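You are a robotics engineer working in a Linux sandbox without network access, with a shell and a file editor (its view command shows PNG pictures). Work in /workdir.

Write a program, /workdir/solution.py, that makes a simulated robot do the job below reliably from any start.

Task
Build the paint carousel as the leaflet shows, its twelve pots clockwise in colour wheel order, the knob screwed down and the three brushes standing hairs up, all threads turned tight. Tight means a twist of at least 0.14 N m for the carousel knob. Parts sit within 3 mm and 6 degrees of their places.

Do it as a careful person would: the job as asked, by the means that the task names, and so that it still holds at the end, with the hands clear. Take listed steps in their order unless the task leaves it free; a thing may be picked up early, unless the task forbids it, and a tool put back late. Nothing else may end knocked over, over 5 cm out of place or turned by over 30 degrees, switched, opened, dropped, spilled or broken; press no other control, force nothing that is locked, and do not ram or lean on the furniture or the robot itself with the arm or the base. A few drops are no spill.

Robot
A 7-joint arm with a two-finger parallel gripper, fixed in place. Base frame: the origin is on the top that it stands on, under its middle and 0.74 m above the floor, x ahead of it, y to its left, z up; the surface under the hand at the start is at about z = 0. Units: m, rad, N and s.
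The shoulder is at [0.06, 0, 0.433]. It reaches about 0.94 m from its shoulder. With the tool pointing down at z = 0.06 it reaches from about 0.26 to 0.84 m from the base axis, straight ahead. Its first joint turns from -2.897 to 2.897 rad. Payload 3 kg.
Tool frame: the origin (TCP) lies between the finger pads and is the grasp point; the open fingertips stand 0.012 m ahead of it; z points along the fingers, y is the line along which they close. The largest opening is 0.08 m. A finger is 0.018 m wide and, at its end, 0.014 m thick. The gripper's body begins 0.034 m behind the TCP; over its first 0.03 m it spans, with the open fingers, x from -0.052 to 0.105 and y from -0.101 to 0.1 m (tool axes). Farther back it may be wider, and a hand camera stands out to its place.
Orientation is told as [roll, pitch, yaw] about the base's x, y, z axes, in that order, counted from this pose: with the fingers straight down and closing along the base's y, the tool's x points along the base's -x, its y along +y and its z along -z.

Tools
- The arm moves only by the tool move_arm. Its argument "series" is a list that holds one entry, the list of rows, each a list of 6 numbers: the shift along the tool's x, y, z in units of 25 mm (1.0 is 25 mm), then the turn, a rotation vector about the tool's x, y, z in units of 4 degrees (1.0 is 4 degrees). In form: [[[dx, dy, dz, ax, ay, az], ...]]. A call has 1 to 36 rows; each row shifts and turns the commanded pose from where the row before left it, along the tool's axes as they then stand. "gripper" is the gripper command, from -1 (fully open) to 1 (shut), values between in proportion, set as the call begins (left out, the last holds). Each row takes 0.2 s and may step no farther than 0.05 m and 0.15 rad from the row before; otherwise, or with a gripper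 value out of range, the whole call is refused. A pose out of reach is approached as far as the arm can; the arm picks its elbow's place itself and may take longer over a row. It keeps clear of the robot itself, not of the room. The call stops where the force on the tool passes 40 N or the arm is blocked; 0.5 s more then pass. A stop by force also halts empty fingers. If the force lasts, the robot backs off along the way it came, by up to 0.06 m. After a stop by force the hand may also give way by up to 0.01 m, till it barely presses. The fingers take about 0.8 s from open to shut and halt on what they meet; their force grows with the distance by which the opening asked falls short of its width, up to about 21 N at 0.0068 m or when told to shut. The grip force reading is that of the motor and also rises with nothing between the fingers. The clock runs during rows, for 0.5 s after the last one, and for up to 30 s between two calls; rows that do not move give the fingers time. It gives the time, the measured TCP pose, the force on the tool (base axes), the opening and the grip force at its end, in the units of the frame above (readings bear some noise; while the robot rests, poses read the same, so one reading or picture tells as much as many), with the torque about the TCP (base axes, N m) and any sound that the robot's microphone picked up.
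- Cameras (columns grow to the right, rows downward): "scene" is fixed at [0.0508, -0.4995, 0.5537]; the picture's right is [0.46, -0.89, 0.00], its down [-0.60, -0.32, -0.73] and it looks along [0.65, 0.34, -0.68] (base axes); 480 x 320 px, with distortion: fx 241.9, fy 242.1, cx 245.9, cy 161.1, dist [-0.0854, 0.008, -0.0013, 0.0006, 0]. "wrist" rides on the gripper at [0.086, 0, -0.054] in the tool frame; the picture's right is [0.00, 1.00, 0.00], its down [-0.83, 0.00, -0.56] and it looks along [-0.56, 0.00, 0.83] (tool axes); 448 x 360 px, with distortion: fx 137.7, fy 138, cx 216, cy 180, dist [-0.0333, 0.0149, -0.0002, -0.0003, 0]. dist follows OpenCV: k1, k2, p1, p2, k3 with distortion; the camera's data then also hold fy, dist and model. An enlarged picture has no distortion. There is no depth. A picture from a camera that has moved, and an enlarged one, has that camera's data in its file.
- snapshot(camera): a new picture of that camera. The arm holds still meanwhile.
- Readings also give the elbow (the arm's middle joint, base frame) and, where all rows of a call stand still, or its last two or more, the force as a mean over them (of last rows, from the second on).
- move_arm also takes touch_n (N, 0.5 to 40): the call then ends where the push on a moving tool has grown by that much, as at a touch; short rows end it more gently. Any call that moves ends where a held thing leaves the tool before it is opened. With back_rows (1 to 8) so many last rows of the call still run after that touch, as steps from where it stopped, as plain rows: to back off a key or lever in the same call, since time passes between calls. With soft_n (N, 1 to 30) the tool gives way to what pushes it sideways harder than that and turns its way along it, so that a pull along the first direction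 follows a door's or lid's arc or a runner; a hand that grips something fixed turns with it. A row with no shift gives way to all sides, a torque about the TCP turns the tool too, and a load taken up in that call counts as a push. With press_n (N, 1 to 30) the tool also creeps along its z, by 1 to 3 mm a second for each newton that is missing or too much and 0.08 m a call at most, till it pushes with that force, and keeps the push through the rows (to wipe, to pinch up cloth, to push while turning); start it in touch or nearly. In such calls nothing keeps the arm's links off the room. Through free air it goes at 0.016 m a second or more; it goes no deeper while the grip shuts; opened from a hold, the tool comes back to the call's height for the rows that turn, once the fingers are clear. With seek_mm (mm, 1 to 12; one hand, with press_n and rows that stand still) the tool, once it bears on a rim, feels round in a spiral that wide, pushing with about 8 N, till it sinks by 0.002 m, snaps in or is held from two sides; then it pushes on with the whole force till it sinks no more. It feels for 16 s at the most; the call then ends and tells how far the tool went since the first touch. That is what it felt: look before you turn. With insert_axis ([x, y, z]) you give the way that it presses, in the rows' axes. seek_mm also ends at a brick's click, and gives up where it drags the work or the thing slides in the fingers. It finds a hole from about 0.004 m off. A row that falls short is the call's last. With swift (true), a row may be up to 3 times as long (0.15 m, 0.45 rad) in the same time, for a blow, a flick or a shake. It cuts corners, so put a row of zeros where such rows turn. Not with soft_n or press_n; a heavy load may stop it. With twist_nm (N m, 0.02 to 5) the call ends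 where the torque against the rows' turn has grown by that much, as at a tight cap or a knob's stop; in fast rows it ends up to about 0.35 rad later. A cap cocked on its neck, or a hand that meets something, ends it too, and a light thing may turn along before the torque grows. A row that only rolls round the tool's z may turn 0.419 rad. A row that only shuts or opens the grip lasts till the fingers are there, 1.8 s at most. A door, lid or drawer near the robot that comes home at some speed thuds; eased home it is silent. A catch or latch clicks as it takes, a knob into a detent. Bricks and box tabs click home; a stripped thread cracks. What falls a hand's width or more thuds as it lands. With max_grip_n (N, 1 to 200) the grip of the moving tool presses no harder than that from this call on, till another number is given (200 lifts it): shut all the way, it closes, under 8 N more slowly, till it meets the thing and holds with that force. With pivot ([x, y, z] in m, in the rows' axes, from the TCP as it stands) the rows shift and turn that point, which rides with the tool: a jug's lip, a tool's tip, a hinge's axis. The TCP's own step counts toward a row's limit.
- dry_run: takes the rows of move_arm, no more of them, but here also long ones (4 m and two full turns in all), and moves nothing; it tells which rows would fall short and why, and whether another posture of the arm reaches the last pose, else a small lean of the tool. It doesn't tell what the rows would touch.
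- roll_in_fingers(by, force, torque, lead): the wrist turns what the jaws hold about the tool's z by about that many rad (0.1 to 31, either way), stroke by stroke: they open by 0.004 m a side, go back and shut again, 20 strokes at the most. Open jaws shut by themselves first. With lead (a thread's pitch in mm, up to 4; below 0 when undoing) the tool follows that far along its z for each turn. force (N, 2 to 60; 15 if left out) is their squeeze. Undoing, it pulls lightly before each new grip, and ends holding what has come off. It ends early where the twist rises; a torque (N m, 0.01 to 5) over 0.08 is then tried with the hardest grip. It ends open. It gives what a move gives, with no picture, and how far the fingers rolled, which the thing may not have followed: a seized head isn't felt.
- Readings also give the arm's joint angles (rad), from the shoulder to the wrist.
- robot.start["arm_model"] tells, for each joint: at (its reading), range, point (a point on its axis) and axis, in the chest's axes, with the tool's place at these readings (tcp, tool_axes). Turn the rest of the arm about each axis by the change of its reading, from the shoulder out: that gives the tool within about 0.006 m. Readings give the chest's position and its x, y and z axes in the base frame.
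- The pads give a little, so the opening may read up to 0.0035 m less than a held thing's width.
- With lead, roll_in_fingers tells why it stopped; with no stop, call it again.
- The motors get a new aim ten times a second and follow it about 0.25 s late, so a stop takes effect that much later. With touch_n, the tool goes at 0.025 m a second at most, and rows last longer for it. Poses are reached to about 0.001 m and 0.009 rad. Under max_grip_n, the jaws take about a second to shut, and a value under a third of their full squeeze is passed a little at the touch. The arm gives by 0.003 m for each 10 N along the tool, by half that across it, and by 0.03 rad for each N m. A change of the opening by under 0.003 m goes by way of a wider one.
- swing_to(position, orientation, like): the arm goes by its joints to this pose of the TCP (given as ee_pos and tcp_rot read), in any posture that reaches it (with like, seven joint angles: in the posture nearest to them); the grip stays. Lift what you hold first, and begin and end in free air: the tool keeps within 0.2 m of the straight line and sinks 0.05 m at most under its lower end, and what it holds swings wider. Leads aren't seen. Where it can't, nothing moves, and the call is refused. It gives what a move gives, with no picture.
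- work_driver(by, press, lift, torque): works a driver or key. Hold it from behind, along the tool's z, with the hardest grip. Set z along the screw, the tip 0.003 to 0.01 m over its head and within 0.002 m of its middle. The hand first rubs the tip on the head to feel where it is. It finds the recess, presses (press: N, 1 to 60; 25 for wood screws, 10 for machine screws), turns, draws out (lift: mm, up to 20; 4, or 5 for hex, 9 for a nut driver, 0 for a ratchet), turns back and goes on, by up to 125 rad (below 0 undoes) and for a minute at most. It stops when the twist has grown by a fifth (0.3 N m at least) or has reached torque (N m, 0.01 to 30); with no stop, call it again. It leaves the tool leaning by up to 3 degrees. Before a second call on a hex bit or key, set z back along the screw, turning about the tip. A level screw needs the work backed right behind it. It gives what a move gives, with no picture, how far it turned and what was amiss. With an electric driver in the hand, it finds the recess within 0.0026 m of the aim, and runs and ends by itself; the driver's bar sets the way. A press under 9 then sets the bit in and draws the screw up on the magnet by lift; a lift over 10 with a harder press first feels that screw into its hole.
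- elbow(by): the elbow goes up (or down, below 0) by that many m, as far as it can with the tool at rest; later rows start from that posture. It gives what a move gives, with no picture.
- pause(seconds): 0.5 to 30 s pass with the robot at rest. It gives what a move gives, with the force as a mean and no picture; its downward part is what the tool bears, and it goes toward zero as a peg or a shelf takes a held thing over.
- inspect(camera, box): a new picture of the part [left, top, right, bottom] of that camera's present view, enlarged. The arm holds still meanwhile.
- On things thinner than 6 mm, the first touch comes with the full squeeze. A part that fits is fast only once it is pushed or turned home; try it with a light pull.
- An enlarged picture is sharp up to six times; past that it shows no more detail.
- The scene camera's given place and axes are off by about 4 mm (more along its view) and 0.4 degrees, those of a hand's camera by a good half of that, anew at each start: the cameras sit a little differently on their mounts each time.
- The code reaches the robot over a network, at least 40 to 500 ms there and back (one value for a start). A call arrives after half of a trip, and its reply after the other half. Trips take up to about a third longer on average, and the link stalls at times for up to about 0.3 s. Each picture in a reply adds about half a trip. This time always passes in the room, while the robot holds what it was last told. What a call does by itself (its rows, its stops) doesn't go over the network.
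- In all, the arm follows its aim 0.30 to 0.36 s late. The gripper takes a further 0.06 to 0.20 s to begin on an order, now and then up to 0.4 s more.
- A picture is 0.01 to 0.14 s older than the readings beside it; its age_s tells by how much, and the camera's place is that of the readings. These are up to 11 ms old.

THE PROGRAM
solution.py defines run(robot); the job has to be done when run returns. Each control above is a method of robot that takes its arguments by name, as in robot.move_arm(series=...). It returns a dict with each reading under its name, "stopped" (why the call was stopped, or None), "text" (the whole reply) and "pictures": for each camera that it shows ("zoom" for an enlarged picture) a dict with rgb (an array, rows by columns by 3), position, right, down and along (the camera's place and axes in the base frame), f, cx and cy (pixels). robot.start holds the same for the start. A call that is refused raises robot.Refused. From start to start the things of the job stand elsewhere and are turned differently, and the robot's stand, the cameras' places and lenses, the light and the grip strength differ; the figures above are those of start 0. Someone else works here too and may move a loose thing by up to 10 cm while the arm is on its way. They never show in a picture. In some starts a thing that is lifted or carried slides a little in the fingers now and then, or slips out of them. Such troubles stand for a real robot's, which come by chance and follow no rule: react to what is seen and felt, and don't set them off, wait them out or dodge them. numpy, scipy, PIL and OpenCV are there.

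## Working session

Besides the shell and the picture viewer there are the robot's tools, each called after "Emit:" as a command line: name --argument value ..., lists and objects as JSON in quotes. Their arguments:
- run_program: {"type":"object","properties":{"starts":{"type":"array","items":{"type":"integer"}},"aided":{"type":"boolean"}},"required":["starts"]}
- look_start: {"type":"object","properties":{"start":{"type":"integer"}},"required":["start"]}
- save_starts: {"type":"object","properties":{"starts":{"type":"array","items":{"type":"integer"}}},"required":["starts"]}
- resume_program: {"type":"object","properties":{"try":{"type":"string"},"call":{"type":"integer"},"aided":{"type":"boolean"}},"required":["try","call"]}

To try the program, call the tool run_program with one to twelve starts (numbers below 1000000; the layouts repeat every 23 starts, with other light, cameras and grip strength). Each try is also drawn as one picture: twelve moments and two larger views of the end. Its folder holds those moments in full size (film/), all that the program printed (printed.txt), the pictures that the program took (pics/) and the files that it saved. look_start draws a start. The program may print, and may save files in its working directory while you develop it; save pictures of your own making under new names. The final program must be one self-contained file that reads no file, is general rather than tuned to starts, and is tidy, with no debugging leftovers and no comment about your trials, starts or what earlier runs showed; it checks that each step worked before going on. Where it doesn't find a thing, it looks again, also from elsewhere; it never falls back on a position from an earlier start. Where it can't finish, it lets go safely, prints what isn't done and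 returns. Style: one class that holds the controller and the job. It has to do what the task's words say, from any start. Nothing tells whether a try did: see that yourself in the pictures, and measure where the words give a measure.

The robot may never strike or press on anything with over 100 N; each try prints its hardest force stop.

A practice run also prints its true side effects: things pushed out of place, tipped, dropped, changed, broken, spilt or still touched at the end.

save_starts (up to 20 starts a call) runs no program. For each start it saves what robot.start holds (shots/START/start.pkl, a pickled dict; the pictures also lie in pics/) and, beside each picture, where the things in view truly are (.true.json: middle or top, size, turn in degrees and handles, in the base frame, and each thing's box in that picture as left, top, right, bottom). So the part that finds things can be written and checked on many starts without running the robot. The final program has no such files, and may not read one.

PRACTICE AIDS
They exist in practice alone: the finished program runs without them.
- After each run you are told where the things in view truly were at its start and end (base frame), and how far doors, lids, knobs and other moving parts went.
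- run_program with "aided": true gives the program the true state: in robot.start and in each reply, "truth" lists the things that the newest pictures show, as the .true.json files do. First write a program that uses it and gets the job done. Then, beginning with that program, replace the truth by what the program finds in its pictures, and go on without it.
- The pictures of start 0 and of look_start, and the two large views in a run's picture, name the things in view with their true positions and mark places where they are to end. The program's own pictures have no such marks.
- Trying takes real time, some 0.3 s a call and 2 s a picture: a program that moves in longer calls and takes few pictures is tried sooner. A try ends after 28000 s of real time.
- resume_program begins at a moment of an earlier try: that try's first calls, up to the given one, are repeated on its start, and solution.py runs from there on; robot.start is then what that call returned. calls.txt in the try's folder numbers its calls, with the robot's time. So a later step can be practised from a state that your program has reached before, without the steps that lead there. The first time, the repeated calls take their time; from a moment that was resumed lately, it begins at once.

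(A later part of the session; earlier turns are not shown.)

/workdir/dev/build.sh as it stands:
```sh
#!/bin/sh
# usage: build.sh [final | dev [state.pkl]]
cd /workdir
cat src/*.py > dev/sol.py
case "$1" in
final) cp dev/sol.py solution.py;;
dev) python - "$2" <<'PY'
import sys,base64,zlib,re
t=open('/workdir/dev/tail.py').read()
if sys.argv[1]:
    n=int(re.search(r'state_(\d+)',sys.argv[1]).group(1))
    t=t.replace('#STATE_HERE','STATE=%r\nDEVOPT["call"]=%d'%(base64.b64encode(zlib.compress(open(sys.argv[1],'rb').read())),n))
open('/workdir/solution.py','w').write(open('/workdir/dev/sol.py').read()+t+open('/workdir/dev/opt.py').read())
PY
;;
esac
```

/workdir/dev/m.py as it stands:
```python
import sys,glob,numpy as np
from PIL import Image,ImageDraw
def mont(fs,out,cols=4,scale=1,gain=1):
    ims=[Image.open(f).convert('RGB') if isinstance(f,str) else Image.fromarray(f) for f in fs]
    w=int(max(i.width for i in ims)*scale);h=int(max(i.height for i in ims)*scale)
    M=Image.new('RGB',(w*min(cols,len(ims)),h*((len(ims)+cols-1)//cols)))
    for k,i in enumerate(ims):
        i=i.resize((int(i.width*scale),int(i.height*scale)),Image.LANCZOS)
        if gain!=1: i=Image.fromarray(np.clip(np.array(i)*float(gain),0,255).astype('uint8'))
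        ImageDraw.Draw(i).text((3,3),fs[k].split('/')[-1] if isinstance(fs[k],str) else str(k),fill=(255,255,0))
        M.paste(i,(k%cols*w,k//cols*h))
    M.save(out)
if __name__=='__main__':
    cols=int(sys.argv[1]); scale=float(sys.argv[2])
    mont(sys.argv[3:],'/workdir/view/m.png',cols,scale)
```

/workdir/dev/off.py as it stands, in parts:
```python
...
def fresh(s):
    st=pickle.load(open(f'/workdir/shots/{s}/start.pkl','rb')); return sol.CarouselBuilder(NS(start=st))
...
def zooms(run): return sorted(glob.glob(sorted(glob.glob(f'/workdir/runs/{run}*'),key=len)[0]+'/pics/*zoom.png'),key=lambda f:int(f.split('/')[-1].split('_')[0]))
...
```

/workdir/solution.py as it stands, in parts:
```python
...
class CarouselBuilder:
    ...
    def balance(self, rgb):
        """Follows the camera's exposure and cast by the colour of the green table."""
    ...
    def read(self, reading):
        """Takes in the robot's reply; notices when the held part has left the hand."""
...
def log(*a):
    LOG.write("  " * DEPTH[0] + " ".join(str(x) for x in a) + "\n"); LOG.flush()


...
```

View /workdir/runs/053_start249/film.png

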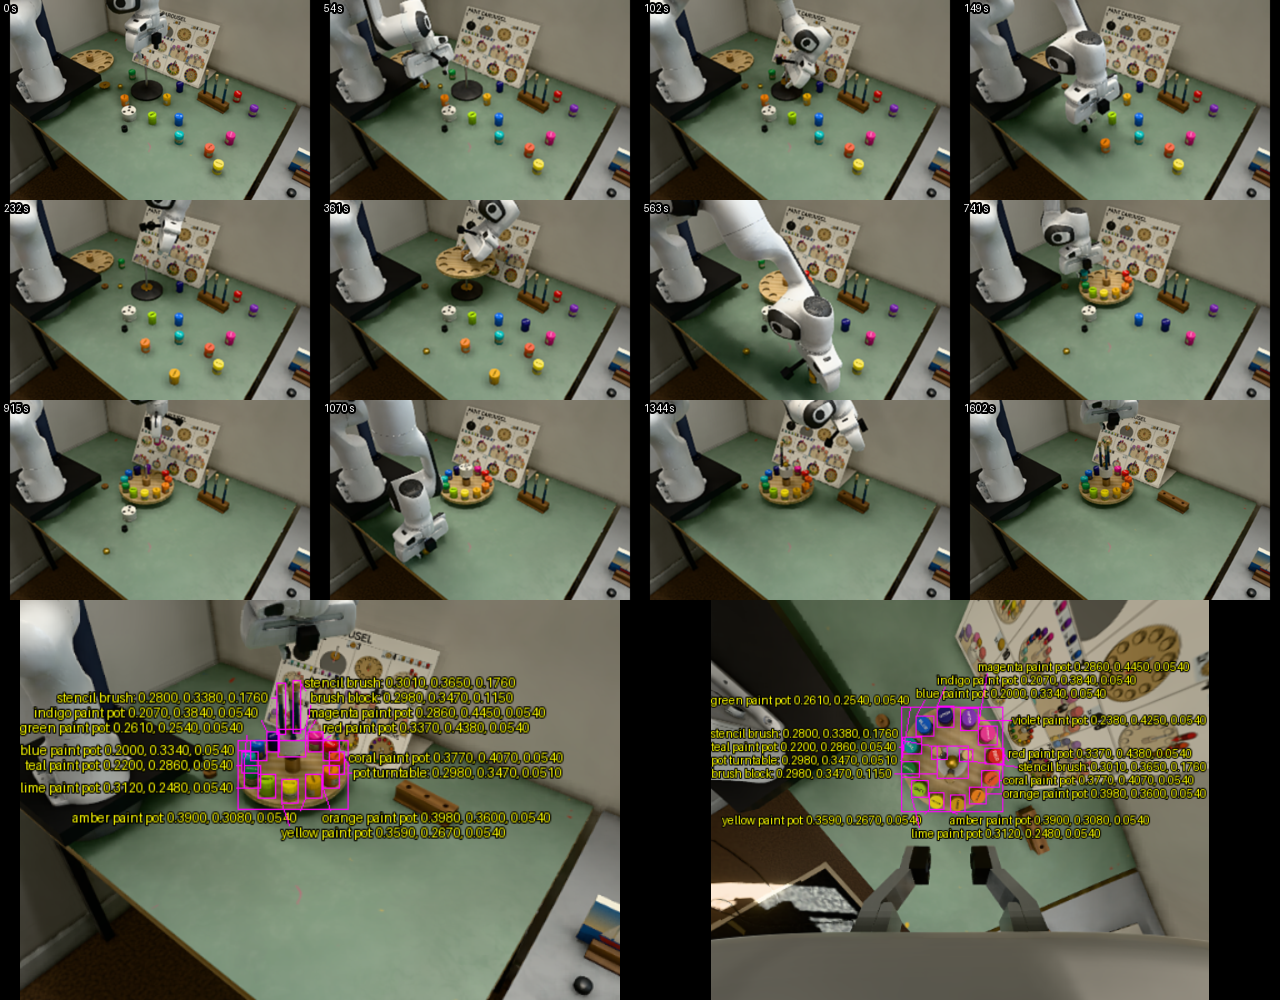

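```bash
cd /workdir; sh dev/build.sh final; diff dev/final_candidate_0740.py solution.py; cd dev; cat > d_chk.py <<'E'
from off import *
import os
s=open('/workdir/solution.py').read(); compile(s,'solution.py','exec')
print('ran code starts with the final file:',open('/workdir/runs/053_start249/solution.py').read().startswith(s))
print('leftovers:',[w for w in ('open(','pickle','truth','DEV','log(') if re.search(r'(?<![\w.])'+re.escape(w),s)])
for d in sorted(glob.glob('/workdir/runs/05[01]_start*')):
    z=zooms(os.path.basename(d)); L=[l.split()[-1] for l in open(d+'/calls.txt')][:330]
    c=fresh(249); k=n=0; groups=[[]]
    while k<len(L):
        if L[k:k+3]==['inspect']*3:
            for f in z[n:n+3]:
                c.balance(cv2.imread(f)[...,::-1].astype(np.float32)+1); groups[-1].append(256*c.gain[0])
            n+=3;k+=3
        elif L[k]=='inspect':
            n+=1;k+=1
            if groups[-1]: groups.append([])
        else: k+=1
    print(os.path.basename(d),[int(np.median(g)) for g in groups if g])
cv2.imwrite('/tmp/end053.png',cv2.imread(zooms('053_start249')[-1]))
E
timeout 100 python d_chk.py; sed -n 2329p ../runs/053_start249/log.txt | cut -c1-420; grep -n -B6 "! grip RuntimeError\|! take RuntimeError('the jaws" ../runs/053_start249/log.txt | cut -c1-200 | head -12
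```

```text
25a26,31
> # In pictures that are full at a red under GLARE_LEVEL, bright colours look paler and shift in hue.
> GLARE_LEVEL = 170
> GLARED = {"coral": ((13, 28), (.4, 1), (105, 340)), "orange": ((30, 50), (.45, 1), (110, 340)),
>           "amber": ((45, 68), (.55, 1), (110, 320)), "yellow": ((57, 74), (.45, 1), (125, 350)),
>           "lime": ((77, 86), (.58, 1), (115, 320)), "blue": ((205, 219), (.5, 1), (110, 320)),
>           "magenta": ((305, 330), (.42, 1), (105, 300)), "washer": ((37, 75), (.3, 1), (90, 400))}
447c453
<                       axes=Rotation.from_matrix(axes).as_matrix(), range=np.inf)
---
>                       axes=Rotation.from_matrix(axes).as_matrix(), range=np.inf, full=256 * self.gain[0])
1183a1190,1192
>         if np.median([view.full for view in views]) < GLARE_LEVEL:
>             for name, colour in GLARED.items():
>                 self.parts[name].colour = colour
ran code starts with the final file: True
leftovers: []
050_start235 [209]
050_start236 [227, 229]
050_start237 [239]
050_start238 [213]
050_start239 [201]
050_start240 [196]
050_start241 [244]
050_start242 [244]
050_start244 [216]
050_start245 [273]
050_start250 [219]
050_start255 [201]
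051_start246 [219]
051_start247 [197]
051_start248 [179, 182, 189, 185]
051_start249 [136, 141, 139, 141, 137, 138, 133, 141]
051_start251 [272]
051_start252 [220, 236]
051_start253 [253]
051_start254 [239, 224]
051_start256 [232, 235]
051_start257 [209, 222]
051_start266 [256]
        #786 move_arm t=1419 rows=9 {touch_n:4.0000} [0.6356, 0.4488, 0.1456] F [0.9, -0.2, 0.0] T [0.0, 0.01, 0.02] w 0.0264 0.1  {'out of reach, approached as far as the arm can': 'row 7 (row 7: the arm is stretched; short by 0.01 m and 0.0 rad)'}
```

View /tmp/end053.png

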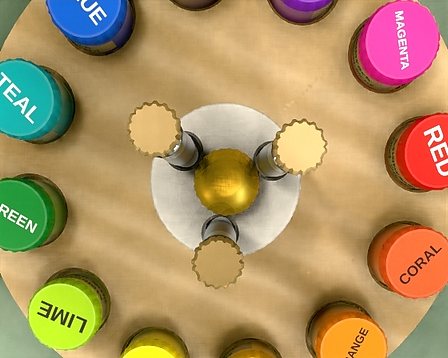

